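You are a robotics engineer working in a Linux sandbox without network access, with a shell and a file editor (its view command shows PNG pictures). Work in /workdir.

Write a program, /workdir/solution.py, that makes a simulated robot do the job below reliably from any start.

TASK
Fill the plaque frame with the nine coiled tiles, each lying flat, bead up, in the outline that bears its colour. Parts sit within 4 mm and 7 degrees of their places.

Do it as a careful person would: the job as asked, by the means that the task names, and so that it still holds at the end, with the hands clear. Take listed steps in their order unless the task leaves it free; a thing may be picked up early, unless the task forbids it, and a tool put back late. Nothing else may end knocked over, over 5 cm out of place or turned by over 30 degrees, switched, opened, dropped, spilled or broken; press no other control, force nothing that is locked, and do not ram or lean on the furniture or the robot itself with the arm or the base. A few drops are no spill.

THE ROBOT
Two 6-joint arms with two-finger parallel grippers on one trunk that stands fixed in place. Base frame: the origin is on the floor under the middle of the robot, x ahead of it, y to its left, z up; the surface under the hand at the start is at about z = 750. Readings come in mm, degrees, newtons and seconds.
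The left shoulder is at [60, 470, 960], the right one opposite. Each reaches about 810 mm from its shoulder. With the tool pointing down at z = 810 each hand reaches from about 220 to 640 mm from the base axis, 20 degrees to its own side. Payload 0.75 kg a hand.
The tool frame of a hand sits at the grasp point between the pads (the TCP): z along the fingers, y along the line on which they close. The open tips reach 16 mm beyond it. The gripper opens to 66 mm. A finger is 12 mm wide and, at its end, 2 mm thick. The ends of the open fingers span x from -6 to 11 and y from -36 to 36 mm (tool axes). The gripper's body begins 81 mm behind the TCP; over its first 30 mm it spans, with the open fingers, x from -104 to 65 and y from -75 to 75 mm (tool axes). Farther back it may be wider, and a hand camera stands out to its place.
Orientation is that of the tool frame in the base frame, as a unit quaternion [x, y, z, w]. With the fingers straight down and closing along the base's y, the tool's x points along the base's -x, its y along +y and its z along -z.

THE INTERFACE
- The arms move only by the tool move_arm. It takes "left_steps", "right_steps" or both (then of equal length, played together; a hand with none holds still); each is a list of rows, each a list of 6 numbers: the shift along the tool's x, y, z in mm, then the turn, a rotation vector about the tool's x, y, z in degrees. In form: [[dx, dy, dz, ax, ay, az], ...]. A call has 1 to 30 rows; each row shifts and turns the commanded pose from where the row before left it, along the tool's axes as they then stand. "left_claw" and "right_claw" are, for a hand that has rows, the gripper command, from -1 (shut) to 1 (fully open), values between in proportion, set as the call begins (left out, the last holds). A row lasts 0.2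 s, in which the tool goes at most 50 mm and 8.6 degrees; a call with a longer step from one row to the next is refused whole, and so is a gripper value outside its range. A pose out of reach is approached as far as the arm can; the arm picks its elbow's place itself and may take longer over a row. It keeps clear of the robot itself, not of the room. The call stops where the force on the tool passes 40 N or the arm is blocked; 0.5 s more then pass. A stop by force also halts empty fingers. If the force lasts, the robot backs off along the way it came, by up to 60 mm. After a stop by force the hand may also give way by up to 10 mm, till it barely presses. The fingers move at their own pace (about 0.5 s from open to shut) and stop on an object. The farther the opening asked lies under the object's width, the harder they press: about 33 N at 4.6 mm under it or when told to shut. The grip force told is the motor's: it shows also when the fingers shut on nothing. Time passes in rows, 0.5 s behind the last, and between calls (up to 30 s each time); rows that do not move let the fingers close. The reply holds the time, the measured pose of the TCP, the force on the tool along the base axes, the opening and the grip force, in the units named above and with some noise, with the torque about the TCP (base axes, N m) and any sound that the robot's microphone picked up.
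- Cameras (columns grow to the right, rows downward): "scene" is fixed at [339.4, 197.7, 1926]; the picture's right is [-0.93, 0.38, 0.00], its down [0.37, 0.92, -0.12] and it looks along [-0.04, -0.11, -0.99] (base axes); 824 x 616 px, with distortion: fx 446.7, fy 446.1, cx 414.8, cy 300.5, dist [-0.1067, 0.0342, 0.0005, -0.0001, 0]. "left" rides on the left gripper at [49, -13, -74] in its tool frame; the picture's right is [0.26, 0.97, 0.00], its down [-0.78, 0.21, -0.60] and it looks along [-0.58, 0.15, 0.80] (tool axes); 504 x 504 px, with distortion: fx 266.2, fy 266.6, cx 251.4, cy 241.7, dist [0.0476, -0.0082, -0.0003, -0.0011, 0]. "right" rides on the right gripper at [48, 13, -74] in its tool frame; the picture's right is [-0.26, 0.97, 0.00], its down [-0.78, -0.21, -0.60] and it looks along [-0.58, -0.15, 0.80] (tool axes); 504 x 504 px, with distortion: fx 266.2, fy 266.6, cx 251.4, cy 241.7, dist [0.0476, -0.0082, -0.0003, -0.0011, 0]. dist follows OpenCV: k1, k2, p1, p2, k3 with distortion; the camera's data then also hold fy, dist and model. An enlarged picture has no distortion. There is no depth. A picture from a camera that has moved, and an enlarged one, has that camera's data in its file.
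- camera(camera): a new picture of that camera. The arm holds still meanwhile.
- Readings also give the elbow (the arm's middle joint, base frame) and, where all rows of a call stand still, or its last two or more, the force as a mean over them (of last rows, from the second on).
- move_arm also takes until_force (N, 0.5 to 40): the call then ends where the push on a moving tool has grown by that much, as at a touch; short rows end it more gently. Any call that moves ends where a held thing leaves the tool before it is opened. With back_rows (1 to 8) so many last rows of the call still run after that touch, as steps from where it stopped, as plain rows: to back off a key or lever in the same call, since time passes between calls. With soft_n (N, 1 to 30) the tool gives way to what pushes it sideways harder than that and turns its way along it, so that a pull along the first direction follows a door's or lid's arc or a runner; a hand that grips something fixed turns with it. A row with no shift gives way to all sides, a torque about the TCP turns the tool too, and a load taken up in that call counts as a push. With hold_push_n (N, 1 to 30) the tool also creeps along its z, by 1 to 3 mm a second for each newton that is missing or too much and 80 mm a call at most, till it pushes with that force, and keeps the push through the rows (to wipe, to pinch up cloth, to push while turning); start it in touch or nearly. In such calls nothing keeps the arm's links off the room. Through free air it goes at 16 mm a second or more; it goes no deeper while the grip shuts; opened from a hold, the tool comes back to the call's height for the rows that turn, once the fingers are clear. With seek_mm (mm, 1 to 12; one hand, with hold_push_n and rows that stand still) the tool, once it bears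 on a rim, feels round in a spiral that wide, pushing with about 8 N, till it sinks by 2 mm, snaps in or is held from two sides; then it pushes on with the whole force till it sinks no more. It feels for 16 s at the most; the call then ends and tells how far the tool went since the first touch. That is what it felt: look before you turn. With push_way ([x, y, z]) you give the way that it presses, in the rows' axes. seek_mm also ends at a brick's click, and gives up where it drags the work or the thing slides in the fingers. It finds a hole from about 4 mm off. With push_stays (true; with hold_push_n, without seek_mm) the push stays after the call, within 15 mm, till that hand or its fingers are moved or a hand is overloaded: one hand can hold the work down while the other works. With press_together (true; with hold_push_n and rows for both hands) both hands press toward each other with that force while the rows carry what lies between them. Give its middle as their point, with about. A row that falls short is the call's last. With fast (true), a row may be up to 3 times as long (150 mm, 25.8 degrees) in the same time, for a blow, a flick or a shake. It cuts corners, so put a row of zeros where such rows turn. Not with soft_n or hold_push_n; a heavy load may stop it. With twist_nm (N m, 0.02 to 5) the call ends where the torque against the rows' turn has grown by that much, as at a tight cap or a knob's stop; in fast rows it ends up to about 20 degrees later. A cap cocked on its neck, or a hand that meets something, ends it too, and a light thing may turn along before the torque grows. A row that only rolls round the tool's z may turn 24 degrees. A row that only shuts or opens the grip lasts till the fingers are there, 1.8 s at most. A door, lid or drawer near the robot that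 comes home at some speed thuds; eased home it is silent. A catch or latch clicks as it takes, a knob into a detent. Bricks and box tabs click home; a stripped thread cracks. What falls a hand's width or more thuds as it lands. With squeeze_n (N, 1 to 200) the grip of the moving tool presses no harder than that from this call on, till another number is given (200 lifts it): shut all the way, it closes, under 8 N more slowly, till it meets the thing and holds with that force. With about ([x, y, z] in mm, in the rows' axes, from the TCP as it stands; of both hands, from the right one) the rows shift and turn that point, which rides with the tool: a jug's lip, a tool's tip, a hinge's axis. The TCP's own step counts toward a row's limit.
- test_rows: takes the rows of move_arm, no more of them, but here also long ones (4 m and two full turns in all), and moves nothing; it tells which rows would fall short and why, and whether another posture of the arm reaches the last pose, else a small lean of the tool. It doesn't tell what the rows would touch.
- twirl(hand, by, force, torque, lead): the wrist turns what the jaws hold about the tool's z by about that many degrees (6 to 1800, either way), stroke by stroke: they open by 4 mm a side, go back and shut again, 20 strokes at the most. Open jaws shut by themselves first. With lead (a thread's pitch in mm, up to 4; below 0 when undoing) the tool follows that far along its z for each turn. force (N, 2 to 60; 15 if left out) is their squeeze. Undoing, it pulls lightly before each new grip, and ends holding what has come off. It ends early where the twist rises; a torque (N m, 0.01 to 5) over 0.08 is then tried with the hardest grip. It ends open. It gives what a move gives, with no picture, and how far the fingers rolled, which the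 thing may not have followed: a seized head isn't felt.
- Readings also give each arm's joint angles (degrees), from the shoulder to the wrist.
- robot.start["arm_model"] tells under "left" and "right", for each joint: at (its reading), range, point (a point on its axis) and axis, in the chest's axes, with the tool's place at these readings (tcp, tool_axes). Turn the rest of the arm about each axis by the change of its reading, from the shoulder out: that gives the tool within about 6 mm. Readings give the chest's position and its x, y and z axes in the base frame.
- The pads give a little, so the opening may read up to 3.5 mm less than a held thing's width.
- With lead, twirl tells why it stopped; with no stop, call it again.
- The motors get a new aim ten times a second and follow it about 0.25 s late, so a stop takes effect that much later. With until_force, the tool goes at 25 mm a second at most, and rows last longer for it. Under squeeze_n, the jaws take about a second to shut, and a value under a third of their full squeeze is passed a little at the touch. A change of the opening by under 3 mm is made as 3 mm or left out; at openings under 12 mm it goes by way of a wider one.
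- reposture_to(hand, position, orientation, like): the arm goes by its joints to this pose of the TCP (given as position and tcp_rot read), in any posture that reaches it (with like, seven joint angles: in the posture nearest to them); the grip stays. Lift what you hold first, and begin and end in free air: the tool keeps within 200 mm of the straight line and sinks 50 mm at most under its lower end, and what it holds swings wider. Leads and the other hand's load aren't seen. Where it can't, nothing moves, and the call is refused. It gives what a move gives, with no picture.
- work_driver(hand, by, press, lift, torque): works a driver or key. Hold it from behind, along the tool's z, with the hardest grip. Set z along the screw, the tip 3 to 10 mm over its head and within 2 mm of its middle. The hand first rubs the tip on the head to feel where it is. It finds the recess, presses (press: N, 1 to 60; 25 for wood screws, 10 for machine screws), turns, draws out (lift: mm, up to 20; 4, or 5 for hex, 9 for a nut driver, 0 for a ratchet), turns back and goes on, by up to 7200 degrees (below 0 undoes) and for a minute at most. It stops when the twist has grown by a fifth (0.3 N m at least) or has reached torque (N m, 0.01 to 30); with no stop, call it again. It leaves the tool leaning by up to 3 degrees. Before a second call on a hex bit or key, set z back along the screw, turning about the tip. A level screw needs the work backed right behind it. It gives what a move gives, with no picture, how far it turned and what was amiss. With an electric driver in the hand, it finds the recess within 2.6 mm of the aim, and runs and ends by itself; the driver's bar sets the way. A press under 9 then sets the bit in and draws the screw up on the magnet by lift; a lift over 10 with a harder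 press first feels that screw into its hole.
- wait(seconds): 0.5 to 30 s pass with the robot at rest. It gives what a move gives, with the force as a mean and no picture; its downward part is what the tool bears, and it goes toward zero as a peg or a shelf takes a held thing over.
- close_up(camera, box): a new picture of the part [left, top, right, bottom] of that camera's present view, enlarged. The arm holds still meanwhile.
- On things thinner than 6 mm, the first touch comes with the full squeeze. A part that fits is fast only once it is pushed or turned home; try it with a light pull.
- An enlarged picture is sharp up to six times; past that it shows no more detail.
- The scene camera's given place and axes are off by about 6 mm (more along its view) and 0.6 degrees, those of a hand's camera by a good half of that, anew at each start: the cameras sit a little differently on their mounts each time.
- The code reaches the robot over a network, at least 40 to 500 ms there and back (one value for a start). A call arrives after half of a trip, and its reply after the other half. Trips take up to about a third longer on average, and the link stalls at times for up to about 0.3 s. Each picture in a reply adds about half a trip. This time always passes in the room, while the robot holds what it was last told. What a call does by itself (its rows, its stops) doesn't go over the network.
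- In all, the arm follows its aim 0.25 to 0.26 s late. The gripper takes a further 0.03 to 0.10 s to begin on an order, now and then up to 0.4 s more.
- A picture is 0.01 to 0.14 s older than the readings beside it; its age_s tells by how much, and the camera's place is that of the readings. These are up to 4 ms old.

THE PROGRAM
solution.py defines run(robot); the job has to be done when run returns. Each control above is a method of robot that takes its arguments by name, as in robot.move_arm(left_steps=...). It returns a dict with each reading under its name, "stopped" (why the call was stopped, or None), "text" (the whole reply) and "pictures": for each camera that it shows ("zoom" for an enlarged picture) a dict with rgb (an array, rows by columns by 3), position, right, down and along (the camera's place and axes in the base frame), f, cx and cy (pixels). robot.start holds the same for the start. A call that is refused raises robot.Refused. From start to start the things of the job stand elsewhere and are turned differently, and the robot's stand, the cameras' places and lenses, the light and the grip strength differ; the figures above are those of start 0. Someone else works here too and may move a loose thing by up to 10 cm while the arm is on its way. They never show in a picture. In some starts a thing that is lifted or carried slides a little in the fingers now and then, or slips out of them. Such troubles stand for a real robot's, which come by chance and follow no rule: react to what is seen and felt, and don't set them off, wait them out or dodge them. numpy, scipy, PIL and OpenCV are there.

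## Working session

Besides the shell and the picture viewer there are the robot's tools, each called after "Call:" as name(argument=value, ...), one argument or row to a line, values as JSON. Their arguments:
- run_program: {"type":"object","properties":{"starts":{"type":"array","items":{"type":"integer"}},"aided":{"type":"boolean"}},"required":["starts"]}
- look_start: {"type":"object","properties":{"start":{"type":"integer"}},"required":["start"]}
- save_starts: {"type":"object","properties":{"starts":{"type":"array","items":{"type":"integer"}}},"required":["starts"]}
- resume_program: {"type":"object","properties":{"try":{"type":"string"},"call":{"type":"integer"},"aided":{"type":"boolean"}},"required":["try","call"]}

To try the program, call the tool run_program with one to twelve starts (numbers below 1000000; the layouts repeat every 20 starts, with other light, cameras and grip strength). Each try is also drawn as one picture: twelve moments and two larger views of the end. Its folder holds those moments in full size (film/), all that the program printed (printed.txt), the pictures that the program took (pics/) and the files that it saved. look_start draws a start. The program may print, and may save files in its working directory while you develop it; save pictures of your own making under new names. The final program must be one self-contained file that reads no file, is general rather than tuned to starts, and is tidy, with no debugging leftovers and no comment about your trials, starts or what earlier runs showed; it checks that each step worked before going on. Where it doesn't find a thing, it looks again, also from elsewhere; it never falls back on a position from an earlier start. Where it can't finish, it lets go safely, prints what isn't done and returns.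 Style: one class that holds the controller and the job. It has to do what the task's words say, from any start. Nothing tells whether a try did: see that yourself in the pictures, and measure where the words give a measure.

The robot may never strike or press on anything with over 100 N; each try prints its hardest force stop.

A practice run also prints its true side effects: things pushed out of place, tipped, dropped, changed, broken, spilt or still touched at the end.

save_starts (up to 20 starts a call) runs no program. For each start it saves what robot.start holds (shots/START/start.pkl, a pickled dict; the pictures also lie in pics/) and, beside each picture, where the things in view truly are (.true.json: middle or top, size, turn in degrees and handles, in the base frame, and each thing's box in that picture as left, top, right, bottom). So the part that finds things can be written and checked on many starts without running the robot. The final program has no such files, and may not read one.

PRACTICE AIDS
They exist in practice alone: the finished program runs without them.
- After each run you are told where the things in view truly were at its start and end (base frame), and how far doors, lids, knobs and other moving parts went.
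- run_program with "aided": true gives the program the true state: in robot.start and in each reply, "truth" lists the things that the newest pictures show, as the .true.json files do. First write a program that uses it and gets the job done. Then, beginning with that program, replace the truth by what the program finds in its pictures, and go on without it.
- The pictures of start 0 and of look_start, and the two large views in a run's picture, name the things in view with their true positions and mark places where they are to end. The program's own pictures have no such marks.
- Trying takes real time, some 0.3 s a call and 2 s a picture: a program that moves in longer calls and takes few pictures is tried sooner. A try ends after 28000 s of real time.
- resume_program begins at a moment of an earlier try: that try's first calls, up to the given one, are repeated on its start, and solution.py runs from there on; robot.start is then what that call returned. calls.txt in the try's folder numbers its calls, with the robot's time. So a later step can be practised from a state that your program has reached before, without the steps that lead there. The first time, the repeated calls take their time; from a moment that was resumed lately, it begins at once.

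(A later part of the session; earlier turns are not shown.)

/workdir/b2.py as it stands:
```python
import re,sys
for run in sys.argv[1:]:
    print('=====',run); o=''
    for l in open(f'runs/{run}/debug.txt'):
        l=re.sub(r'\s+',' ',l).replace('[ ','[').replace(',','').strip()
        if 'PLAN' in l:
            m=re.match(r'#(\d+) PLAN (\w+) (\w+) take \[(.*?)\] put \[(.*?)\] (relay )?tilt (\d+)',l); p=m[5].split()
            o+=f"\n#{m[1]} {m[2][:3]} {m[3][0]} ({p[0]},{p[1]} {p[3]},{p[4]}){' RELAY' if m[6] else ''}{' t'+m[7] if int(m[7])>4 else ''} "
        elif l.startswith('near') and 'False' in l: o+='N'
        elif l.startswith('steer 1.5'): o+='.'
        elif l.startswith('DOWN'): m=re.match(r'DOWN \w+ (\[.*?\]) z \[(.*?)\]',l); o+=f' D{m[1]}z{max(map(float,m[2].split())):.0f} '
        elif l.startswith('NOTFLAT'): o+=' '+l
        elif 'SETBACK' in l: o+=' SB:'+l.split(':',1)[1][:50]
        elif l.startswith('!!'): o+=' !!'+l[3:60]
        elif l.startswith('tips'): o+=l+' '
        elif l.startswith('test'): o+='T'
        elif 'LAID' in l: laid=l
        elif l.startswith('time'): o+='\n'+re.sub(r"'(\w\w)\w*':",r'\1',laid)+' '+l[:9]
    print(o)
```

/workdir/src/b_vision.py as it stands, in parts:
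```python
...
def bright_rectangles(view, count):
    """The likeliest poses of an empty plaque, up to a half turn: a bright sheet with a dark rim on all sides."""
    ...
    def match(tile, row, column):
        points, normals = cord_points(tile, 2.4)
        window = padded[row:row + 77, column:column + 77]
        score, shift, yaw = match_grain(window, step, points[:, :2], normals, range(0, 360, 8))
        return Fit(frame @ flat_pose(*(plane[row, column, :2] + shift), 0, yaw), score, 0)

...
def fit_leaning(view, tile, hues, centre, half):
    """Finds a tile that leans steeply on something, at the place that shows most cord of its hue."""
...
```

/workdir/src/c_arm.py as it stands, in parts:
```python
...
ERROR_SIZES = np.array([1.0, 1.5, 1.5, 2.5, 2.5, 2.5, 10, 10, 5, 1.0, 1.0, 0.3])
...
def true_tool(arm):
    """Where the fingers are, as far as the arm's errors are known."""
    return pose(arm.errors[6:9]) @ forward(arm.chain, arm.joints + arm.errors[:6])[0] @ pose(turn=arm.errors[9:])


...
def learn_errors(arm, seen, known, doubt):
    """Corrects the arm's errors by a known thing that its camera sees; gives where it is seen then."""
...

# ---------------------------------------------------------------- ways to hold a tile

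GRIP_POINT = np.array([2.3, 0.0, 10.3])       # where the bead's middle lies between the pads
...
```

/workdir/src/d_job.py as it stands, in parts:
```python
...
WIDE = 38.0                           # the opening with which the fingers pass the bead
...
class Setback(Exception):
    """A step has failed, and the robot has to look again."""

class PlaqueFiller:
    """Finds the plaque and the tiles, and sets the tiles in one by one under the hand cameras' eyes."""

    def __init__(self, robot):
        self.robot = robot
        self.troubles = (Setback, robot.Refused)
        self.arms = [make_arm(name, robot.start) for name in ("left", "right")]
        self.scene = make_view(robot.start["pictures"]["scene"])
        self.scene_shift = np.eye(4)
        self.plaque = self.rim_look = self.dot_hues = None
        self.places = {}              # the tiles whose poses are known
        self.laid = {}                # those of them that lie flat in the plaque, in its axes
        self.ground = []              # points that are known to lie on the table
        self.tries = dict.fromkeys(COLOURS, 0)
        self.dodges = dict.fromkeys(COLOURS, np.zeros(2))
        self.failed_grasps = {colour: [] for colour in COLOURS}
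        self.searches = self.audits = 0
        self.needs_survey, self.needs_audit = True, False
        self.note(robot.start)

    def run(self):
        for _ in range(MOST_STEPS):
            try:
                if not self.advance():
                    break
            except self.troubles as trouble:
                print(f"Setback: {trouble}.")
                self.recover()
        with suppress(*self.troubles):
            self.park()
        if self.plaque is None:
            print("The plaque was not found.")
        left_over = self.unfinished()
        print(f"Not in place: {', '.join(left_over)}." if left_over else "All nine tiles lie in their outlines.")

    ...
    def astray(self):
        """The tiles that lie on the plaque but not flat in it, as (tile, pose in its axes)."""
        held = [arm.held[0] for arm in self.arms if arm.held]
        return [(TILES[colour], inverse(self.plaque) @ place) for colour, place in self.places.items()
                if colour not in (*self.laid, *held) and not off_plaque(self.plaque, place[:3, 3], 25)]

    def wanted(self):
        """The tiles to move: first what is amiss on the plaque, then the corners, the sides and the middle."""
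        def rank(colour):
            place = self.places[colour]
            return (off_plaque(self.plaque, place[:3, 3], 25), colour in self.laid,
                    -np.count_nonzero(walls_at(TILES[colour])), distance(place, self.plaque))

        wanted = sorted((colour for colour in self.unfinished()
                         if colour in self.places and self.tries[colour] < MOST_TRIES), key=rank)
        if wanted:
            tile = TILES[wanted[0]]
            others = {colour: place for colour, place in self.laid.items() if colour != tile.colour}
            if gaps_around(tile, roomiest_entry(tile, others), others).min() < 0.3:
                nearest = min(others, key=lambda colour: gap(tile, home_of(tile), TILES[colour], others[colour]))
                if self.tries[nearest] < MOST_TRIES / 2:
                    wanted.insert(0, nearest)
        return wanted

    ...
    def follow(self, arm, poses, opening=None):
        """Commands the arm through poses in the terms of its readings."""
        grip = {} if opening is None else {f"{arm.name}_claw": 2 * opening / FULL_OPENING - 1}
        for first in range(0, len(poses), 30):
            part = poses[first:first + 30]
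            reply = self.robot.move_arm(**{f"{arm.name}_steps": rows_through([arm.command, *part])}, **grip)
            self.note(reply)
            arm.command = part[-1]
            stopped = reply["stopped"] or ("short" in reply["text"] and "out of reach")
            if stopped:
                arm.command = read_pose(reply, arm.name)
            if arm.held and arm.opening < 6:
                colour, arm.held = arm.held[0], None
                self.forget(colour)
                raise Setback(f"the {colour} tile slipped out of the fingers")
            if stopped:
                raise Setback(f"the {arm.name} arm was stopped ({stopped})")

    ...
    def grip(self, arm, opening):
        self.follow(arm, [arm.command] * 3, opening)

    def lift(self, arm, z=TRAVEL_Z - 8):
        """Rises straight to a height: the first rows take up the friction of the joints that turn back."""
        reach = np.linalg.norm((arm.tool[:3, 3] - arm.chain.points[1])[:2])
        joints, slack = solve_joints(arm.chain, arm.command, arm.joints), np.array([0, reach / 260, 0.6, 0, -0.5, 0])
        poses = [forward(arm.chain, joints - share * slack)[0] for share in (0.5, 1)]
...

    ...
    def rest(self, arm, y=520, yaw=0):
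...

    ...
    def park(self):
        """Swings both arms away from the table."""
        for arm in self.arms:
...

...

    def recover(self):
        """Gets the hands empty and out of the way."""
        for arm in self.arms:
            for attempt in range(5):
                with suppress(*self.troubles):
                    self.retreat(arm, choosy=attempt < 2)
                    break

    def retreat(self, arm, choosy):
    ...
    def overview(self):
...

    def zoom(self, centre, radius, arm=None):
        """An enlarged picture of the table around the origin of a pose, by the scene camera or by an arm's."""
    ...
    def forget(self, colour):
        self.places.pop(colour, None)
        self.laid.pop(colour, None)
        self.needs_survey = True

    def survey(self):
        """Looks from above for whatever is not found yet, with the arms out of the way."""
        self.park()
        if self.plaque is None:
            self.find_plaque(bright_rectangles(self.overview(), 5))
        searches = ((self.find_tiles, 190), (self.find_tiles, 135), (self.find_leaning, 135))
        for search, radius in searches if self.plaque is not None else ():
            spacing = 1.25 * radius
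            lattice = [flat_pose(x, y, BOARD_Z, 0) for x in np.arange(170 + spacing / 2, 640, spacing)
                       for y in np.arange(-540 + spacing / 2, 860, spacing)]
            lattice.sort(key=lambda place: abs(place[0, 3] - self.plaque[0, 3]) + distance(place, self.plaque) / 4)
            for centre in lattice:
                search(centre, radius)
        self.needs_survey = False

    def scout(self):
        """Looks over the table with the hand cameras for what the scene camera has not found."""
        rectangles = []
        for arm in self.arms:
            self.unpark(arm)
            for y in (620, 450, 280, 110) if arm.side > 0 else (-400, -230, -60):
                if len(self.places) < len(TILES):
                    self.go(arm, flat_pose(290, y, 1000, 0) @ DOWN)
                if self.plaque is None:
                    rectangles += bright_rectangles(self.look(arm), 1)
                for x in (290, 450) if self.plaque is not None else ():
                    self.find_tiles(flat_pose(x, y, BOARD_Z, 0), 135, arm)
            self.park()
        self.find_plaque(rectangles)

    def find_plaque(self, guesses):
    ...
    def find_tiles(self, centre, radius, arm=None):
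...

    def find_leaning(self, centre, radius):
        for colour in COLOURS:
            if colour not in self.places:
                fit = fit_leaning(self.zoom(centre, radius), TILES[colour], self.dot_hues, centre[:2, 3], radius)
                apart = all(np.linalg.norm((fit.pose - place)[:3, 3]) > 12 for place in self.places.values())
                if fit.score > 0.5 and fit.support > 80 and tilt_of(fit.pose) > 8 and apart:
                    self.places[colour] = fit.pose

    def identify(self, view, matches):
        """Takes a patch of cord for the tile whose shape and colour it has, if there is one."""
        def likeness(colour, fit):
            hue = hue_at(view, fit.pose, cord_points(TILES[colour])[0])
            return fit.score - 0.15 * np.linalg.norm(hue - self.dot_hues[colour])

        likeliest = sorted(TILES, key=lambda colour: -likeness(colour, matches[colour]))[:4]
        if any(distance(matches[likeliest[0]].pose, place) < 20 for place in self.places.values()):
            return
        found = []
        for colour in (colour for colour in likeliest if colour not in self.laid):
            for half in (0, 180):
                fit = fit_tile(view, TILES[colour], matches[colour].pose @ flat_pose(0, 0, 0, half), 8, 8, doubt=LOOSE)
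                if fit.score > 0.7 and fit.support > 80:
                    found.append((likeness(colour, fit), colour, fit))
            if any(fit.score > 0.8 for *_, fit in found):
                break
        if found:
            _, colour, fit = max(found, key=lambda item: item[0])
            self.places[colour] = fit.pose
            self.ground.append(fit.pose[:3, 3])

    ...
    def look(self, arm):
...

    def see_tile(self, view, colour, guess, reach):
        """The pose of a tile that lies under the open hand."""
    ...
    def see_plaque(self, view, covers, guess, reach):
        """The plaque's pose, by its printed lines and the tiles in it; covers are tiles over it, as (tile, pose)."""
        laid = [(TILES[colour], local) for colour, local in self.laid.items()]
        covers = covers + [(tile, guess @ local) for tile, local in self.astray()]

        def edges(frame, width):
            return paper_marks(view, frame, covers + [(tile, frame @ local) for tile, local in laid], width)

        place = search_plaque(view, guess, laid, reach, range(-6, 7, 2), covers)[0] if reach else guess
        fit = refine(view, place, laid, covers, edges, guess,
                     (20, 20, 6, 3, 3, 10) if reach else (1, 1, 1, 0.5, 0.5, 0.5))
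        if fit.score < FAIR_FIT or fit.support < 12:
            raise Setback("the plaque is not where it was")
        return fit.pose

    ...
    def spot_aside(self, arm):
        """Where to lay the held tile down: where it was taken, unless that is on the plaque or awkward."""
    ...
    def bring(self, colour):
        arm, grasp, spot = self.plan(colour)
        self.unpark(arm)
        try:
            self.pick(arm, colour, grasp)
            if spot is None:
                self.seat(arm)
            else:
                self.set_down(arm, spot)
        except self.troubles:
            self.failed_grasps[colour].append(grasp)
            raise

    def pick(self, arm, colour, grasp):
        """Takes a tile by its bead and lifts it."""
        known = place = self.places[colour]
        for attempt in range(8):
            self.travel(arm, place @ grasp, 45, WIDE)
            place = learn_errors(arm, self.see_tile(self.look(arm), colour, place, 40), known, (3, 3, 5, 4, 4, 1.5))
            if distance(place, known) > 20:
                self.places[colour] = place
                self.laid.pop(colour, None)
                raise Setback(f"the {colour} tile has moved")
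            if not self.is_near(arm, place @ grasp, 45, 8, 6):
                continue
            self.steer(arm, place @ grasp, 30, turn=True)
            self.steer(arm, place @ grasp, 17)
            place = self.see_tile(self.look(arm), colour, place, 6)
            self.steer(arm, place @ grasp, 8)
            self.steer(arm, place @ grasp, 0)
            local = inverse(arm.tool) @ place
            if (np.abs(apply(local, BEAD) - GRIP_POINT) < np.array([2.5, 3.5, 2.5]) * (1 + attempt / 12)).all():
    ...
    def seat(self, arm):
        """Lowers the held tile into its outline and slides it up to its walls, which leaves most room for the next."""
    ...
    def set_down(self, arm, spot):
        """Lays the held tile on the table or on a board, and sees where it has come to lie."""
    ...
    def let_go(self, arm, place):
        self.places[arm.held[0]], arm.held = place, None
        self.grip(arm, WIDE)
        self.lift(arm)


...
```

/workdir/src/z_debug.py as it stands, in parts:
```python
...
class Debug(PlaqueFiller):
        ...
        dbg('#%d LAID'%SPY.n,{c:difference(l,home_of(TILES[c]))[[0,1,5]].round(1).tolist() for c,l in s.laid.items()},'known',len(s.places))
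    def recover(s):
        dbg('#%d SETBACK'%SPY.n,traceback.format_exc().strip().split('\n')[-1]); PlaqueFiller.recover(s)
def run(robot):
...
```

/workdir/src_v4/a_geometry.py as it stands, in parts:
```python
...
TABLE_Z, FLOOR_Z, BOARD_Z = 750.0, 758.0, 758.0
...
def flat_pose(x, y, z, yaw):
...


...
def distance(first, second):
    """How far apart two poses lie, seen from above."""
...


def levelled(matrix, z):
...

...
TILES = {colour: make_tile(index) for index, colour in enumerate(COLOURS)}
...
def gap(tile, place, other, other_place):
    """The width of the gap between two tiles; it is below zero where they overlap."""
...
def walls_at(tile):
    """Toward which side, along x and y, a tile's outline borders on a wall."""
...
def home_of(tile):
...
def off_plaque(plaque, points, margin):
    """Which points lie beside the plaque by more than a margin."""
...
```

Call:
run_program(
  starts=[13,6,10],
  aided=true,
)

```text
start 13: the program ran to its end; ended at 857 s after 529 calls; force stops 0; side effects: none; picture: runs/025_start13/film.png
truly, at the start (base frame, mm): plaque frame middle [312.0, 181.0, 758.0], turned -90.0 degrees; coiled tile middle [271.0, 637.0, 770.0], turned 11.0 degrees; coiled tile middle [239.0, -164.0, 770.0], turned 94.0 degrees; coiled tile middle [424.0, 361.0, 770.0], turned -58.0 degrees; coiled tile middle [376.0, 0.0, 770.0], turned -135.0 degrees; coiled tile middle [287.0, 543.0, 770.0], turned -103.0 degrees; coiled tile middle [366.0, -245.0, 770.0], turned 94.0 degrees; coiled tile middle [316.0, 392.0, 770.0], turned 3.0 degrees; coiled tile middle [266.0, 0.0, 770.0], turned -27.0 degrees; coiled tile middle [390.0, 508.0, 770.0], turned -90.0 degrees; tile board middle [307.0, -129.0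, 754.0], turned -89.0 degrees; fully wound handle middle [535.0, -205.0, 754.0], turned -22.0 degrees; black ribbon middle [467.0, 202.0, 751.0], its own corners [[447.0, 412.0, 751.0], [447.0, -2.0, 751.0], [517.0, -77.0, 751.0], [488.0, 502.0, 751.0]], 100% lying open; bare cardboard frame middle [535.0, 45.0, 752.0], turned -82.0 degrees; bare cardboard frame middle [530.0, 175.0, 752.0], turned -95.0 degrees; loose twine end middle [523.0, -390.0, 752.0]
truly, at the end (base frame, mm): plaque frame middle [314.0, 179.0, 758.0], turned -89.0 degrees; coiled tile middle [272.0, 237.0, 770.0], turned -89.0 degrees; coiled tile middle [270.0, 179.0, 770.0], turned -89.0 degrees; coiled tile middle [271.0, 119.0, 770.0], turned -89.0 degrees; coiled tile middle [312.0, 239.0, 770.0], turned -89.0 degrees; coiled tile middle [314.0, 178.0, 771.0], turned -90.0 degrees; coiled tile middle [314.0, 120.0, 771.0], turned -89.0 degrees; coiled tile middle [356.0, 237.0, 770.0], turned -90.0 degrees; coiled tile middle [358.0, 179.0, 770.0], turned -89.0 degrees; coiled tile middle [357.0, 121.0, 770.0], turned -89.0 degrees; lining cloth middle [-128.0, -909.0, 766.0], its own corners [[-288.0, -1029.0, 766.0], [10.0, -1042.0, 767.0], [27.0, -798.0, 766.0], [-272.0, -786.0, 766.0]], 100% lying open; sewing desk lid middle [346.0, -961.0, 759.0], turned to -0.0 degrees (shut 0.0, open 100.0); bead jar middle [50.0, -1130.0, 813.0], turned -90.0 degrees
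truly, parts that move: sewing desk lid turns from 0 (shut) to 100 (open) degrees: -0 at the start, -0 to -0 on the way, -0 at the end; loaded glue stick slides from -28 (shut) to 72 (open) mm: 0 at the start, 0 to 0 on the way, 0 at the end; glue gun trigger turns from 0 (shut) to 20 (open) degrees: -0 at the start, -0 to -0 on the way, -0 at the end; wire stand turns from 105 (shut) to 0 (open) degrees: 0 at the start, 0 to 0 on the way, 0 at the end
Setback: the brown tile slipped out of the fingers.
Setback: the purple tile slipped out of the fingers.
Setback: the blue tile slipped out of the fingers.
Setback: the yellow tile slipped out of the fingers.
Setback: the white tile slipped out of the fingers.
Setback: the red tile slipped out of the fingers.
All nine tiles lie in their outlines.

start 6: the program ran to its end; ended at 2434 s after 1308 calls; force stops 0; side effects: none; picture: runs/025_start6/film.png
truly, at the start (base frame, mm): plaque frame middle [404.0, 165.0, 758.0], turned -85.0 degrees; coiled tile middle [431.0, 650.0, 770.0], turned -86.0 degrees; coiled tile middle [339.0, -258.0, 770.0], turned 96.0 degrees; coiled tile middle [531.0, 618.0, 769.0], turned -165.0 degrees; coiled tile middle [488.0, -76.0, 770.0], turned 20.0 degrees; coiled tile middle [355.0, 553.0, 770.0], turned 0.0 degrees; coiled tile middle [481.0, -263.0, 770.0], turned -71.0 degrees; coiled tile middle [413.0, 358.0, 770.0], turned 58.0 degrees; coiled tile middle [361.0, -77.0, 770.0], turned 53.0 degrees; coiled tile middle [484.0, 459.0, 770.0], turned -162.0 degrees; tile board middle [427.0, -130.0, 754.0], turned -90.0 degrees; black ribbon middle [567.0, 201.0, 751.0], its own corners [[547.0, 411.0, 751.0], [547.0, -2.0, 751.0], [617.0,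 -77.0, 751.0], [588.0, 502.0, 751.0]], 100% lying open; bare cardboard frame middle [635.0, 45.0, 752.0], turned -82.0 degrees; bare cardboard frame middle [630.0, 175.0, 752.0], turned -95.0 degrees
truly, at the end (base frame, mm): plaque frame middle [402.0, 165.0, 758.0], turned -86.0 degrees; coiled tile middle [431.0, 650.0, 770.0], turned -86.0 degrees; coiled tile middle [359.0, 163.0, 771.0], turned -86.0 degrees; coiled tile middle [531.0, 618.0, 769.0], turned -165.0 degrees; coiled tile middle [397.0, 224.0, 770.0], turned -87.0 degrees; coiled tile middle [401.0, 164.0, 770.0], turned -86.0 degrees; coiled tile middle [404.0, 106.0, 770.0], turned -86.0 degrees; coiled tile middle [442.0, 224.0, 771.0], turned -86.0 degrees; coiled tile middle [446.0, 167.0, 770.0], turned -87.0 degrees; coiled tile middle [484.0, 459.0, 770.0], turned -162.0 degrees; lining cloth middle [-28.0, -909.0, 766.0], its own corners [[-189.0, -1029.0, 766.0], [110.0, -1042.0, 767.0], [126.0, -798.0, 766.0], [-172.0, -786.0, 766.0]], 100% lying open; bead jar middle [150.0, -1130.0, 813.0], turned -90.0 degrees; sewing desk top drawer middle [25.0, -940.0, 645.0], slid to 0.0 (shut 0.0, open 340.0)
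truly, parts that move: sewing desk top drawer slides from 0 (shut) to 340 (open) mm: 0 at the start, 0 to 0 on the way, 0 at the end; loaded glue stick slides from -28 (shut) to 72 (open) mm: 0 at the start, 0 to 0 on the way, 0 at the end; glue gun trigger turns from 0 (shut) to 20 (open) degrees: -0 at the start, -0 to -0 on the way, -0 at the end; wire stand turns from 105 (shut) to 0 (open) degrees: 0 at the start, 0 to 0 on the way, 0 at the end
 not where it was.
Setback: the pink tile is not where it was.
Setback: the pink tile is not where it was.
Setback: the pink tile is not where it was.
Setback: the pink tile is not where it was.
Setback: the green tile is not where it was.
Setback: the green tile is not where it was.
Setback: the green tile is not where it was.
Setback: the green tile is not where it was.
Setback: the green tile is not where it was.
Setback: the green tile is not where it was.
Setback: the green tile is not where it was.
Setback: the green tile is not where it was.
Setback: the green tile is not where it was.
Setback: the green tile is not where it was.
Setback: the green tile is not where it was.
Setback: the green tile is not where it was.
Setback: the brown tile is not where it was.
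Setback: the brown tile is not where it was.
Setback: the brown tile is not where it was.
Setback: the brown tile is not where it was.
Setback: the brown tile is not where it was.
Setback: the brown tile is not where it was.
Setback: the brown tile is not where it was.
Setback: the brown tile is not where it was.
Setback: the brown tile is not where it was.
Setback: the brown tile is not where it was.
Setback: the brown tile is not where it was.
Setback: the brown tile is not where it was.
Setback: the purple tile has moved.
Setback: the blue tile is not where it was.
Setback: the blue tile has moved.
Setback: the purple tile has moved.
Setback: the purple tile has moved.
Setback: the purple tile has moved.
Setback: the purple tile has moved.
Setback: the yellow tile has moved.
Setback: the yellow tile slipped out of the fingers.
Setback: the yellow tile has moved.
Setback: the white tile has moved.
Setback: the white tile slipped out of the fingers.
Setback: the white tile has moved.
Setback: the plaque is not where it was.
Setback: the white tile has moved.
Setback: the plaque is not where it was.
Setback: the white tile has moved.
Setback: the red tile is not where it was.
Setback: the red tile is not where it was.
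Setback: the red tile is not where it was.
Setback: the red tile is not where it was.
Setback: the red tile has moved.
Setback: the red tile slipped out of the fingers.
Setback: the red tile has moved.
Setback: the plaque is not where it was.
Setback: the plaque is not where it was.
Setback: the plaque is not where it was.
Setback: the plaque is not where it was.
Setback: the plaque is not where it was.
Setback: the plaque is not where it was.
Not in place: pink, brown, green.

start 10: the program ran to its end; ended at 2761 s after 1471 calls; force stops 0; side effects: none; picture: runs/025_start10/film.png
truly, at the start (base frame, mm): plaque frame middle [335.0, 190.0, 758.0], turned -90.0 degrees; coiled tile middle [256.0, 554.0, 770.0], turned -48.0 degrees; coiled tile middle [251.0, -210.0, 770.0], turned -48.0 degrees; coiled tile middle [376.0, 362.0, 770.0], turned 66.0 degrees; coiled tile middle [432.0, 27.0, 768.0], turned -62.0 degrees; coiled tile middle [263.0, 642.0, 770.0], turned 2.0 degrees; coiled tile middle [417.0, -148.0, 770.0], turned -112.0 degrees; coiled tile middle [246.0, 425.0, 770.0], turned 97.0 degrees; coiled tile middle [278.0, -34.0, 770.0], turned -110.0 degrees; coiled tile middle [406.0, 495.0, 770.0], turned -159.0 degrees; tile board middle [325.0, -108.0, 754.0], turned -90.0 degrees; fully wound handle middle [535.0, -205.0, 754.0], turned -22.0 degrees; loose twine end middle [523.0, -391.0, 752.0]; bare cardboard frame middle [535.0, 45.0, 752.0], turned -82.0 degrees; woven basket middle [680.0, -90.0, 804.0], turned -8.0 degrees; twine rosette middle [615.0, 40.0, 753.0], turned -90.0 degrees
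truly, at the end (base frame, mm): plaque frame middle [337.0, 189.0, 758.0], turned -89.0 degrees; coiled tile middle [295.0, 249.0, 770.0], turned -89.0 degrees; coiled tile middle [293.0, 189.0, 770.0], turned -89.0 degrees; coiled tile middle [294.0, 130.0, 770.0], turned -90.0 degrees; coiled tile middle [338.0, 249.0, 770.0], turned -90.0 degrees; coiled tile middle [337.0, 189.0, 771.0], turned -89.0 degrees; coiled tile middle [338.0, 130.0, 770.0], turned -90.0 degrees; coiled tile middle [381.0, 247.0, 770.0], turned -90.0 degrees; coiled tile middle [380.0, 190.0, 771.0], turned -87.0 degrees; coiled tile middle [380.0, 131.0, 770.0], turned -90.0 degrees; lining cloth middle [-128.0, -909.0, 766.0], its own corners [[-289.0, -1029.0, 766.0], [10.0, -1042.0, 767.0], [26.0, -798.0, 766.0], [-272.0, -786.0, 766.0]], 100% lying open; sewing desk lid middle [346.0, -961.0, 759.0], turned to -0.0 degrees (shut 0.0, open 100.0); bead jar middle [50.0, -1130.0, 813.0], turned -90.0 degrees
truly, parts that move: sewing desk lid turns from 0 (shut) to 100 (open) degrees: -0 at the start, -0 to -0 on the way, -0 at the end; loaded glue stick slides from -28 (shut) to 72 (open) mm: 0 at the start, 0 to 0 on the way, 0 at the end; glue gun trigger turns from 0 (shut) to 20 (open) degrees: -0 at the start, -0 to -0 on the way, -0 at the end; wire stand turns from 105 (shut) to 0 (open) degrees: 0 at the start, 0 to 0 on the way, 0 at the end
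Setback: the beige tile is not where it was.
Setback: the brown tile slipped out of the fingers.
Setback: the blue tile slipped out of the fingers.
Setback: the beige tile slipped out of the fingers.
Setback: the purple tile slipped out of the fingers.
Setback: the pink tile is not where it was.
Setback: the pink tile is not where it was.
Setback: the pink tile is not where it was.
Setback: the pink tile is not where it was.
Setback: the pink tile is not where it was.
Setback: the pink tile slipped out of the fingers.
Setback: the pink tile does not lie flat.
Setback: the pink tile does not lie flat.
Setback: the pink tile does not lie flat.
Setback: the plaque is not where it was.
Setback: the white tile slipped out of the fingers.
Setback: the yellow tile slipped out of the fingers.
Setback: the red tile slipped out of the fingers.
Setback: the blue tile is not where it was.
Setback: the blue tile is not where it was.
Setback: the blue tile is not where it was.
Setback: the blue tile is not where it was.
Setback: the blue tile is not where it was.
Setback: the blue tile is not where it was.
Setback: the blue tile is not where it was.
Setback: the blue tile is not where it was.
Setback: the blue tile is not where it was.
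Not in place: blue.
```

```bash
cd /workdir && python3 b2.py 025_start6 | cut -c1-170 | head -60; grep -n -E 'LEAN|tips|learn' runs/025_start6/debug.txt | cut -c1-220 | head -20
```

```text
===== 025_start6
tips [-0.2 0.6 -2.67] 0.74 tips [-1.38 -0.98 1.67] 0.52 tips [-1.38 -0.98 1.67] 0.55 tips [-1.38 -1.18 2. ] 0.62 
#49 bei l (434,228 0,0) NNN. D[2.1 -1.9 -0.2]z2 
#84 pin l (441,101 6,-6)  SB: the pink tile is not where it was
#94 pin l (441,101 6,-6)  SB: the pink tile is not where it was
#105 pin l (445,102 0,0)  SB: the pink tile is not where it was
#117 pin l (444,104 7,-3)  SB: the pink tile is not where it was
#129 pin l (441,101 6,-6)  SB: the pink tile is not where it was
#141 pin l (444,101 0,0)  SB: the pink tile is not where it was
#153 pin l (444,104 1,-8)  SB: the pink tile is not where it was
#165 pin l (440,102 3,-7)  SB: the pink tile is not where it was
#177 pin l (444,104 7,-3)  SB: the pink tile is not where it was
#189 pin l (444,103 -7,-5)  SB: the pink tile is not where it was
#201 pin l (441,100 6,-5)  SB: the pink tile is not where it was
#213 pin l (444,104 1,-8)  SB: the pink tile is not where it was
#224 gre l (348,98 5,-7) t11  SB: the green tile is not where it was
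#241 gre l (349,100 0,0) t11  SB: the green tile is not where it was
#258 gre l (350,96 7,-3) t11  SB: the green tile is not where it was
#276 gre l (349,100 0,0) t11  SB: the green tile is not where it was
#294 gre l (349,97 6,-5) t11  SB: the green tile is not where it was
#312 gre l (353,98 0,0) t11  SB: the green tile is not where it was
#330 gre l (349,100 0,0) t11  SB: the green tile is not where it was
#348 gre l (350,96 8,-2) t11  SB: the green tile is not where it was
#366 gre l (348,98 5,-7) t11  SB: the green tile is not where it was
#384 gre l (353,98 0,0) t11  SB: the green tile is not where it was
#402 gre l (351,101 8,1) t11  SB: the green tile is not where it was
#420 gre l (349,100 0,0) t11  SB: the green tile is not where it was
#437 bro l (342,224 0,0) t14  SB: the brown tile is not where it was
#452 bro l (344,226 0,0) t14  SB: the brown tile is not where it was
#467 bro l (343,221 7,-3) t14  SB: the brown tile is not where it was
#482 bro l (342,224 0,0) t14  SB: the brown tile is not where it was
#498 bro l (345,225 7,-3) t14  SB: the brown tile is not where it was
#514 bro l (343,221 7,-3) t14  SB: the brown tile is not where it was
#530 bro l (344,226 0,0) t14  SB: the brown tile is not where it was
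#546 bro l (342,224 0,0) t14  SB: the brown tile is not where it was
#562 bro l (345,225 6,-5) t14  SB: the brown tile is not where it was
#578 bro l (343,221 7,-3) t14  SB: the brown tile is not where it was
#594 bro l (344,226 0,0) t14  SB: the brown tile is not where it was
#610 bro l (342,224 0,0) t14  SB: the brown tile is not where it was
#626 pur l (436,168 8,1)  SB: the purple tile has moved
#635 blu r (355,-7 -3,-15) RELAY t5 N
#671 blu l (386,225 0,0)  SB: the blue tile is not where it was
#683 blu l (388,227 0,0)  SB: the blue tile has moved
#694 blu l (388,228 -8,-1) t5 N. D[1.6 -1.6 -0.1]z2 
#725 pur l (436,163 8,1)  SB: the purple tile has moved
#733 pur r (368,-12 8,0) RELAY  SB: the purple tile has moved
#744 pur r (360,-6 0,0) RELAY 
#767 pur l (434,165 0,0) t6  SB: the purple tile has movedTTTT
#781 pur l (436,166 -8,1) NN. D[2.4 -0.9 -0.6]z2 
#813 pur l (434,167 0,0)  SB: the purple tile has moved
#823 pur l (434,164 6,-5) t5 NN. D[2.2 -1.6 -0. ]z2 
#856 yel r (358,-16 0,0) RELAY 
#880 yel l (343,158 0,0)  SB: the yellow tile has moved
#889 yel l (345,162 -8,-1)  !!DROP yellow 0.8082032190590769 [361.8 120.28 824.22 -1.07 SB: the yellow tile slipped out of the fingers
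#913 yel l (344,156 0,0)  SB: the yellow tile has moved
#921 yel l (343,155 6,-5) t12 N. D[1.4 2.5 0.2]z4 
#953 whi r (356,-15 -1,-8) RELAY 
#985 whi l (390,102 0,0)  SB: the white tile has moved
#995 whi l (392,101 -8,1)  !!DROP white 0.9380207460566437 [408.89 98.57 820.59 1.06 1 SB: the white tile slipped out of the fingers
#1031 whi l (391,101 0,0) t37  SB: the white tile has moved
5:  tips [-0.2   0.6  -2.67] 0.74
10:  tips [-1.38 -0.98  1.67] 0.52
15:  tips [-1.38 -0.98  1.67] 0.55
20:  tips [-1.38 -1.18  2.  ] 0.62
47:  learn left miss [ -2.45 -43.79  -3.13  -1.01  -2.15  -2.16] -> [-0.08 -1.9  -1.15  1.44 -1.6  -0.72] E [  1.6   0.2  -0.3   2.9  -1.   -1.8  -3.7 -21.   -0.9  -0.1  -0.1   0. ]
51:  learn left miss [ -0.45 -13.77  -2.64   1.21  -2.51  -0.59] -> [-0.22 -6.7  -1.53  1.45 -2.75 -0.37] E [  1.9   0.2  -0.1   3.4  -0.8  -2.1  -1.1 -25.3  -1.3  -0.3   0.    0. ]
55:  learn left miss [-3.4  -8.68 -4.31  1.42 -0.5  -0.69] -> [-2.04 -5.44 -2.89  1.29 -0.92 -0.37] E [  2.    0.3   0.1   3.4  -0.5  -2.3   0.8 -28.4  -1.5  -0.4   0.2   0. ]
69:  learn left miss [ 4.46 50.16 -8.25  3.2  -4.4   0.14] -> [ 4.46 50.16 -8.25  3.2  -4.4   0.14] E [  2.    0.3   0.1   3.4  -0.5  -2.3   0.8 -28.4  -1.5  -0.4   0.2   0. ]
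570:  learn left miss [17.13 40.73 -2.28 -1.44 -7.79  2.82] -> [17.13 40.73 -2.28 -1.44 -7.79  2.82] E [  2.    0.3   0.1   3.4  -0.5  -2.3   0.8 -28.4  -1.5  -0.4   0.2   0. ]
581:  learn right miss [-14.68   6.16   0.4    0.75   4.14   1.67] -> [-0.3   0.14  0.47  0.56  2.57  0.44] E [ 0.6 -0.2  0.2  1.3  0.7 -1.1 -3.9  1.2  0.6  0.1 -0.2 -0. ]
585:  learn right miss [-0.81  0.35  0.28 -2.38  3.69  0.89] -> [-0.32  0.3   0.27 -1.96  3.21  0.51] E [ 0.6 -0.2  0.2  1.4  1.2 -1.6 -2.5  2.4  0.9  0.1 -0.3 -0. ]
595:  learn right miss [-0.18 -0.16 -0.22 -3.08  3.17  0.66] -> [-0.01  0.02 -0.02 -2.6   2.8   0.44] E [ 0.6 -0.1  0.2  1.4  1.6 -1.8 -1.2  3.8  1.1  0.  -0.5 -0. ]
634:  learn left miss [14.86 43.   -0.92  0.19 -9.15  1.5 ] -> [14.86 43.   -0.92  0.19 -9.15  1.5 ] E [  2.    0.3   0.1   3.4  -0.5  -2.3   0.8 -28.4  -1.5  -0.4   0.2   0. ]
645:  learn left miss [ 1.3   0.06  2.29 -0.13 -1.07  0.7 ] -> [ 0.18  0.19  1.1  -0.21 -0.87  0.46] E [  2.    0.1   0.2   3.2  -0.4  -2.    0.9 -29.2  -1.9  -0.4   0.1   0. ]
659:  learn left miss [ 1.88 46.57 -4.02  2.47 -4.19 -0.42] -> [ 1.88 46.57 -4.02  2.47 -4.19 -0.42] E [  2.    0.1   0.2   3.2  -0.4  -2.    0.9 -29.2  -1.9  -0.4   0.1   0. ]
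693:  learn left miss [17.71 39.36 -4.35 -0.31 -5.37  2.25] -> [17.71 39.36 -4.35 -0.31 -5.37  2.25] E [  2.    0.1   0.2   3.2  -0.4  -2.    0.9 -29.2  -1.9  -0.4   0.1   0. ]
705:  learn right miss [-15.16 -34.48   2.84  -1.44   0.09  -1.38] -> [-15.16 -34.48   2.84  -1.44   0.09  -1.38] E [ 0.6 -0.1  0.2  1.4  1.6 -1.8 -1.2  3.8  1.1  0.  -0.5 -0. ]
717:  learn right miss [-1.66 -3.14 -2.27 -0.04 -0.19 -0.48] -> [-1.1  -1.6  -1.58  0.03 -0.11 -0.35] E [ 0.8 -0.2  0.5  1.3  1.4 -1.5 -0.1  2.3  1.   0.  -0.4 -0. ]
741:  learn left miss [12.58 40.09 -5.45 -4.5   1.57  2.22] -> [12.58 40.09 -5.45 -4.5   1.57  2.22] E [  2.    0.1   0.2   3.2  -0.4  -2.    0.9 -29.2  -1.9  -0.4   0.1   0. ]
757:  learn left miss [ 1.08 -1.33  7.18  1.44  0.97 -0.6 ] -> [ 0.56 -0.63  4.84  1.75  0.98 -0.47] E [  1.9  -0.3   0.2   3.3  -0.4  -2.2   0.7 -29.5  -2.5  -0.3   0.1   0. ]
```

```bash
cd /workdir && python3 b2.py 025_start10 | cut -c1-170 | head -70; grep -h 'LEAN' runs/025_start10/debug.txt runs/025_start13/debug.txt | awk '$3>0.45' | cut -c1-200 | head -40
```

```text
===== 025_start10
tips [-3.15 -1.58 0.33] 0.76 tips [1.78 -1.37 -3.67] 0.56 
#29 gre l (289,124 0,0) . D[-1.2 2.2 -0.1]z1 
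#59 bei l (377,250 -13,-8)  SB: the beige tile is not where it was
#68 bei l (379,248 0,0) .. D[2.4 -2.5 0.6]z1 
#105 pin l (377,121 5,-6) N. D[0.2 0.1 0.5]z6 
#137 bro l (289,246 8,-1)  !!DROP brown 0.8876382808658569 [300.32 290.51 830.7 0.86 0 SB: the brown tile slipped out of the fingers
#156 bro l (290,252 0,0) . D[2.1 0.6 0. ]z0 
#184 blu l (333,254 -15,3) t9 N !!DROP blue 0.9217712550519515 [357.64 235.08 834.28 -0.16  SB: the blue tile slipped out of the fingers
#205 blu l (330,248 0,0) t21 . D[2.7 0.9 2.2]z5 
#240 bei l (379,249 0,0)  !!DROP beige 0.76814961954479 [392.35 253.56 830.7 0.49 -0. SB: the beige tile slipped out of the fingers
#259 bei l (380,246 -7,-4) . D[1.6 0. 0.3]z1 
#288 blu l (331,249 0,0) . D[0.8 -2. 0.7]z1 
#314 pur l (377,190 0,0)  !!DROP purple 0.8882251844837694 [379.1 169.4 823.71 1.02 0 SB: the purple tile slipped out of the fingers
#333 pin l (378,121 6,-5)  SB: the pink tile is not where it was
#380 pin l (377,122 5,-6) t27  SB: the pink tile is not where it was
#427 pin l (380,120 8,0) t27  SB: the pink tile is not where it was
#474 pin l (380,125 7,-4) t27 N SB: the pink tile is not where it was
#523 pin l (377,122 5,-6) t27  SB: the pink tile is not where it was
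#570 pin l (380,124 13,-7) t27 NN !!DROP pink 0.7956967149536447 [393.55 130.51 820.71 2.03 0 SB: the pink tile slipped out of the fingers
#595 pin l (380,122 0,0) . D[0.1 -0.3 0.3]z6  NOTFLAT 8.0 4.5 SB: the pink tile does not lie flat
#626 pin l (381,123 -7,-4) t8 . D[1.5 0.6 0.5]z6  NOTFLAT 10.8 4.4 SB: the pink tile does not lie flat
#657 pin l (381,123 -7,-4) t11 N. D[1.6 0.7 -0.6]z5  NOTFLAT 8.6 3.9 SB: the pink tile does not lie flat
#688 pin l (378,123 3,-7) t9  SB: the plaque is not where it was
#721 pur l (377,186 0,0) t8 N. D[3.2 -0.5 1.9]z2 
#751 pin l (381,123 0,-15) . D[1.2 0.8 0.1]z1 
#780 whi r (288,-14 0,0) RELAY 
#805 whi l (332,125 0,0)  !!DROP white 0.8309040627447712 [341.53 106.65 821.6 0.98 0 SB: the white tile slipped out of the fingers
#828 whi l (333,123 0,0) t7 . D[-0.7 1.1 0.3]z2 
#858 yel r (273,10 0,0) RELAY 
#881 yel l (286,182 0,0)  !!DROP yellow 0.9072140971933501 [302.53 169.27 826.64 0.67 SB: the yellow tile slipped out of the fingers
#939 yel l (288,186 0,0) t10 . D[1.5 0.3 -0.2]z4 
#968 red l (335,186 0,0)  !!DROP red 0.7883522809684266 [332.72 287.64 829.87 0.32 0. SB: the red tile slipped out of the fingers
#1024 blu l (331,247 1,-8) t27  SB: the blue tile is not where it was
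#1070 blu l (332,245 5,-6) t27  SB: the blue tile is not where it was
#1116 blu l (330,248 0,-15) t27  SB: the blue tile is not where it was
#1162 blu l (335,248 8,0) t27  SB: the blue tile is not where it was
#1208 blu l (332,245 5,-6) t27  SB: the blue tile is not where it was
#1254 blu l (335,248 7,-4) t27  SB: the blue tile is not where it was
#1300 blu l (335,245 0,0) t27  SB: the blue tile is not where it was
#1346 blu l (331,248 0,-8) t27  SB: the blue tile is not where it was
#1392 blu l (334,248 0,-15) t27  SB: the blue tile is not where it was
#1437 red l (337,189 0,0) . D[0. -1.4 0.7]z2 
#1470 LAID {gr [0.4 -1.0 -0.5] br [-0.9 -1.4 0.1] be [-1.0 0.5 -0.3] pu [-0.8 -0.1 2.0] pi [0.9 0.7 0.1] wh [1.0 0.7 -0.1] ye [1.0 -1.4 -0.0] re [0.1 -0.5 0.2]} known 9 t
  LEAN pink 0.68 139 tilt 27 [377.22 122.71 761.17 -17.55  20.13 -87.  ] 5.0s
  LEAN pink 0.68 139 tilt 27 [377.21 122.7  761.03 -17.55  20.08 -86.99] 4.1s
  LEAN pink 0.68 139 tilt 27 [377.22 122.71 761.17 -17.54  20.14 -87.  ] 4.7s
  LEAN pink 0.68 139 tilt 27 [377.18 122.69 760.83 -17.51  20.05 -86.99] 4.1s
  LEAN pink 0.68 139 tilt 27 [377.26 122.73 761.43 -17.6   20.16 -87.  ] 4.2s
  LEAN yellow 0.92 146 tilt 10 [302.01 169.39 769.7   -9.2   -3.21 -83.49] 4.3s
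  LEAN blue 0.58 126 tilt 27 [331.36 243.55 770.54 -11.61  24.31 -88.91] 4.5s
  LEAN blue 0.57 126 tilt 27 [331.36 243.55 770.53 -11.62  24.31 -88.91] 4.4s
  LEAN blue 0.57 126 tilt 27 [331.36 243.54 770.52 -11.65  24.29 -88.9 ] 4.7s
  LEAN blue 0.58 126 tilt 27 [331.36 243.55 770.52 -11.61  24.31 -88.91] 5.3s
  LEAN blue 0.57 126 tilt 27 [331.36 243.55 770.52 -11.62  24.29 -88.9 ] 4.6s
  LEAN blue 0.58 126 tilt 27 [331.36 243.55 770.53 -11.6   24.3  -88.91] 4.6s
  LEAN blue 0.57 126 tilt 27 [331.36 243.54 770.53 -11.65  24.31 -88.91] 4.6s
  LEAN blue 0.58 126 tilt 27 [331.36 243.55 770.53 -11.62  24.29 -88.9 ] 4.7s
  LEAN blue 0.58 126 tilt 27 [331.36 243.55 770.52 -11.64  24.3  -88.9 ] 4.4s
  LEAN blue 0.58 126 tilt 27 [331.36 243.55 770.53 -11.63  24.28 -88.9 ] 4.6s
  LEAN red 0.75 136 tilt 31 [331.14 270.3  773.81  -4.29  30.6  -90.93] 5.0s
```

```bash
cd /workdir && sed -n 41,50p runs/025_start6/debug.txt | cut -c1-200; grep -h 'fit_tile beige' runs/025_start6/debug.txt | head -3 | cut -c1-120; python3 - <<'E'
import glob,re,numpy as np
out=[]
for f in sorted(glob.glob('runs/0[12][0-9]_*/debug.txt')):
    if int(f[5:8])<17: continue
    seen=set()
    for l in open(f):
        m=re.match(r'\s+learn (\w+) miss \[(.*?)\]',l)
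        if m and m[1] not in seen:
            seen.add(m[1]); v=np.array(m[2].split(),float); out.append((np.hypot(*v[:2]).round(),v[2].round(),f[5:-10],m[1][0]))
out.sort(reverse=True); print(len(out),out[:14]); print(np.percentile([o[0] for o in out],[50,75,90]))
E
```

```text
  #48 fit_tile green score 0.34 sup 124 [506.99 620.   758.38  -0.2    2.28  -3.16] moved [ -9.06   4.25   0.38  -0.5    2.24 -15.16]
#48 LAID {} known 9
  seat beige [ 1.49 -1.5   0.  ] room 2.74
#49 PLAN beige left take [395, 355, 782, -2, 0, -103] put [434, 228, 785, 0, 0, 127]  tilt 2
  true [406.0, 410.0, 770.0] 58.0 0 [758.0, 783.0]
  #52 fit_tile beige score 0.89 sup 131 [398.65 400.12 758.72  -0.95   1.91  59.84] moved [ 2.45 43.79  3.13  1.01  2.15  2.16]
  learn left miss [ -2.45 -43.79  -3.13  -1.01  -2.15  -2.16] -> [-0.08 -1.9  -1.15  1.44 -1.6  -0.72] E [  1.6   0.2  -0.3   2.9  -1.   -1.8  -3.7 -21.   -0.9  -0.1  -0.1   0. ]
   near 45 False [ 12.5  -39.56  -2.24  -0.76  -1.89  -2.1 ]
  true [405.0, 414.0, 770.0] 58.0 0 [758.0, 783.0]
  #54 fit_tile beige score 0.87 sup 131 [396.65 370.1  758.23  -3.14   2.3   58.28] moved [ 0.38 11.87  1.49  0.23  0.91 -0.14]
  #42 fit_tile beige score 0.90 sup 147 [396.19 356.33 755.59  -1.92  -0.19  57.65] moved [ 0.64 -0.32 -2.41 -1.93 -0.16
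  #42 fit_tile beige score 0.28 sup 149 [ 396.31  353.48  757.7     3.89   -1.62 -136.78] moved [  0.76  -3.17  -0.3    
  #52 fit_tile beige score 0.89 sup 131 [398.65 400.12 758.72  -0.95   1.91  59.84] moved [ 2.45 43.79  3.13  1.01  2.15
84 [(np.float64(44.0), np.float64(-3.0), '025_start6', 'l'), (np.float64(27.0), np.float64(-3.0), '018_start2', 'r'), (np.float64(24.0), np.float64(-1.0), '023_start30', 'l'), (np.float64(24.0), np.float64(-1.0), '022_start30', 'l'), (np.float64(24.0), np.float64(-3.0), '023_start30', 'r'), (np.float64(24.0), np.float64(-4.0), '022_start30', 'r'), (np.float64(23.0), np.float64(-4.0), '021_start22', 'r'), (np.float64(23.0), np.float64(-5.0), '021_start32', 'r'), (np.float64(20.0), np.float64(-1.0), '022_start23', 'l'), (np.float64(20.0), np.float64(-4.0), '019_start9', 'r'), (np.float64(20.0), np.float64(-5.0), '021_start26', 'r'), (np.float64(19.0), np.float64(-1.0), '020_start18', 'r'), (np.float64(19.0), np.float64(-3.0), '022_start37', 'l'), (np.float64(19.0), np.float64(-4.0), '018_start2', 'l')]
[12.   16.25 20.  ]
```

```bash
cd /workdir && python3 - <<'E'
p='src/c_arm.py'; s=open(p).read()
s=s.replace('''# ---------------------------------------------------------------- ways to hold a tile
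''','''def unlearn_errors(arm):
    arm.errors, arm.covariance = np.zeros(12), np.diag(ERROR_SIZES ** 2)
    arm.tool = true_tool(arm)


# ---------------------------------------------------------------- ways to hold a tile
''')
open(p,'w').write(s)
p='src/d_job.py'; s=open(p).read()
def rep(a,b):
    global s
    assert s.count(a)==1,(s.count(a),a)
    s=s.replace(a,b)
rep('''class PlaqueFiller:''','''class Surprise(Setback):
    """A thing is not where it was: it has been moved, or an arm has learnt its errors from one that was."""


class PlaqueFiller:''')
rep('''                print(f"Setback: {trouble}.")
                self.recover()
''','''                print(f"Setback: {trouble}.")
                self.recover(trouble)
''')
rep('''    def recover(self):
        """Gets the hands empty and out of the way."""
        for arm in self.arms:
            for attempt in range(5):
                with suppress(*self.troubles):
                    self.retreat(arm, choosy=attempt < 2)
                    break
''','''    def recover(self, trouble):
        """Gets the hands empty and out of the way."""
        for arm in self.arms:
            for attempt in range(5):
                with suppress(*self.troubles):
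                    self.retreat(arm, choosy=attempt < 2)
                    break
            if isinstance(trouble, Surprise):
                unlearn_errors(arm)
''')
rep('''        self.ground = []  ''','''        self.lost = {}                # where tiles were when they got lost
        self.ground = []  ''')
rep('''        self.places.pop(colour, None)
        self.laid.pop(colour, None)
        self.needs_survey = True
''','''        if colour in self.places:
            self.lost[colour] = self.places.pop(colour)
        self.laid.pop(colour, None)
        self.needs_survey = True
''')
rep('''                colour, arm.held = arm.held[0], None
                self.forget(colour)
''','''                colour = self.release(arm, arm.tool @ arm.held[1])
                self.forget(colour)
''')
rep('''        self.places[arm.held[0]], arm.held = place, None
        self.grip(arm, WIDE)
        self.lift(arm)
''','''        self.release(arm, place)
        self.grip(arm, WIDE)
        self.lift(arm)

    def release(self, arm, place):
        """Notes that the held tile has left the hand at a pose; gives its colour."""
        colour, arm.held = arm.held[0], None
        self.places[colour] = place
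        return colour
''')
a=s.index('    def survey(self):'); b=s.index('    def scout(self):')
s=s[:a]+'''    def survey(self):
        """Looks from above for whatever is not found yet, with the arms out of the way."""
        self.park()
        self.needs_survey = False
        if self.plaque is None:
            self.find_plaque(bright_rectangles(self.overview(), 5))
        if self.plaque is None:
            return
        for radius in (190, 135):
            spacing = 1.25 * radius
            lattice = [flat_pose(x, y, BOARD_Z, 0) for x in np.arange(170 + spacing / 2, 640, spacing)
                       for y in np.arange(-540 + spacing / 2, 860, spacing)]
            lattice.sort(key=lambda place: abs(place[0, 3] - self.plaque[0, 3]) + distance(place, self.plaque) / 4)
            for centre in lattice:
                self.find_tiles(centre, radius)
        if not self.astray():
            self.find_leaning()
        self.needs_survey = len(self.places) < len(TILES) and bool(self.astray())

'''+s[b:]
a=s.index('    def find_leaning(self'); b=s.index('    def identify(self')
s=s[:a]+'''    def find_leaning(self):
        """Finds the clearest of the lost tiles that lean on something; it may hide the others."""
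        found = []
        for colour in self.lost.keys() - self.places.keys():
            centre = levelled(self.lost[colour], BOARD_Z)
            fit = fit_leaning(self.zoom(centre, 110), TILES[colour], self.dot_hues, centre[:2, 3], 110)
            apart = all(np.linalg.norm((fit.pose - place)[:3, 3]) > 12 for place in self.places.values())
            if fit.score > 0.5 and fit.support > 80 and apart:
                found.append((fit.score, colour, fit.pose))
        if found:
            _, colour, self.places[colour] = max(found)

'''+s[b:]
rep('''        """The tiles to move: first what is amiss on the plaque, then the corners, the sides and the middle."""
        def rank(colour):
            place = self.places[colour]
            return (off_plaque(self.plaque, place[:3, 3], 25), colour in self.laid,
                    -np.count_nonzero(walls_at(TILES[colour])), distance(place, self.plaque))
''','''        """The tiles to move: what is amiss on the plaque from the top down, then the corners, sides and middle."""
        def rank(colour):
            place = self.places[colour]
            if off_plaque(self.plaque, place[:3, 3], 25):
                return 2, -np.count_nonzero(walls_at(TILES[colour])), distance(place, self.plaque)
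            return colour in self.laid, -place[2, 3]
''')
rep('''            if spot is None:
                self.seat(arm)
            else:
                self.set_down(arm, spot)
''','''            if spot is not None:
                self.set_down(arm, spot)
            elif any(gap(TILES[colour], home_of(TILES[colour]), *other) < 3 for other in self.astray()):
                self.rest(arm)
                self.set_down(arm, self.spot_aside(arm))
            else:
                self.seat(arm)
''')
rep('''        self.forget(colour)
        raise Setback(f"the {colour} tile is not where it was")''','''        self.forget(colour)
        raise Surprise(f"the {colour} tile is not where it was")''')
rep('raise Setback("the plaque is not where it was")','raise Surprise("the plaque is not where it was")')
rep('''            place = learn_errors(arm, self.see_tile(self.look(arm), colour, place, 40), known, (3, 3, 5, 4, 4, 1.5))
            if distance(place, known) > 20:
                self.places[colour] = place
                self.laid.pop(colour, None)
                raise Setback(f"the {colour} tile has moved")
''','''            place = self.see_tile(self.look(arm), colour, place, 40)
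            if distance(place, known) > 25 + 3 * self.tries[colour]:
                self.forget(colour)
                raise Surprise(f"the {colour} tile has moved")
            place = learn_errors(arm, place, known, (3, 3, 5, 4, 4, 1.5))
''')
open(p,'w').write(s)
p='src/z_debug.py'; s=open(p).read()
s=s.replace("def recover(s):","def recover(s,t):").replace("PlaqueFiller.recover(s)","PlaqueFiller.recover(s,t)")
open(p,'w').write(s)
E
grep -n "max(found" src/d_job.py; ./build.sh x_drop.py
```

```text
371:            _, colour, self.places[colour] = max(found)
391:            _, colour, fit = max(found, key=lambda item: item[0])
1679 solution.py
```

```bash
cd /workdir && python3 - <<'E'
p='src/d_job.py'; s=open(p).read()
s=s.replace('''            _, colour, self.places[colour] = max(found)
''','''            _, colour, place = max(found, key=lambda item: item[0])
            self.places[colour] = place
''')
open(p,'w').write(s)
E
./build.sh x_drop.py
```

```text
1680 solution.py
```

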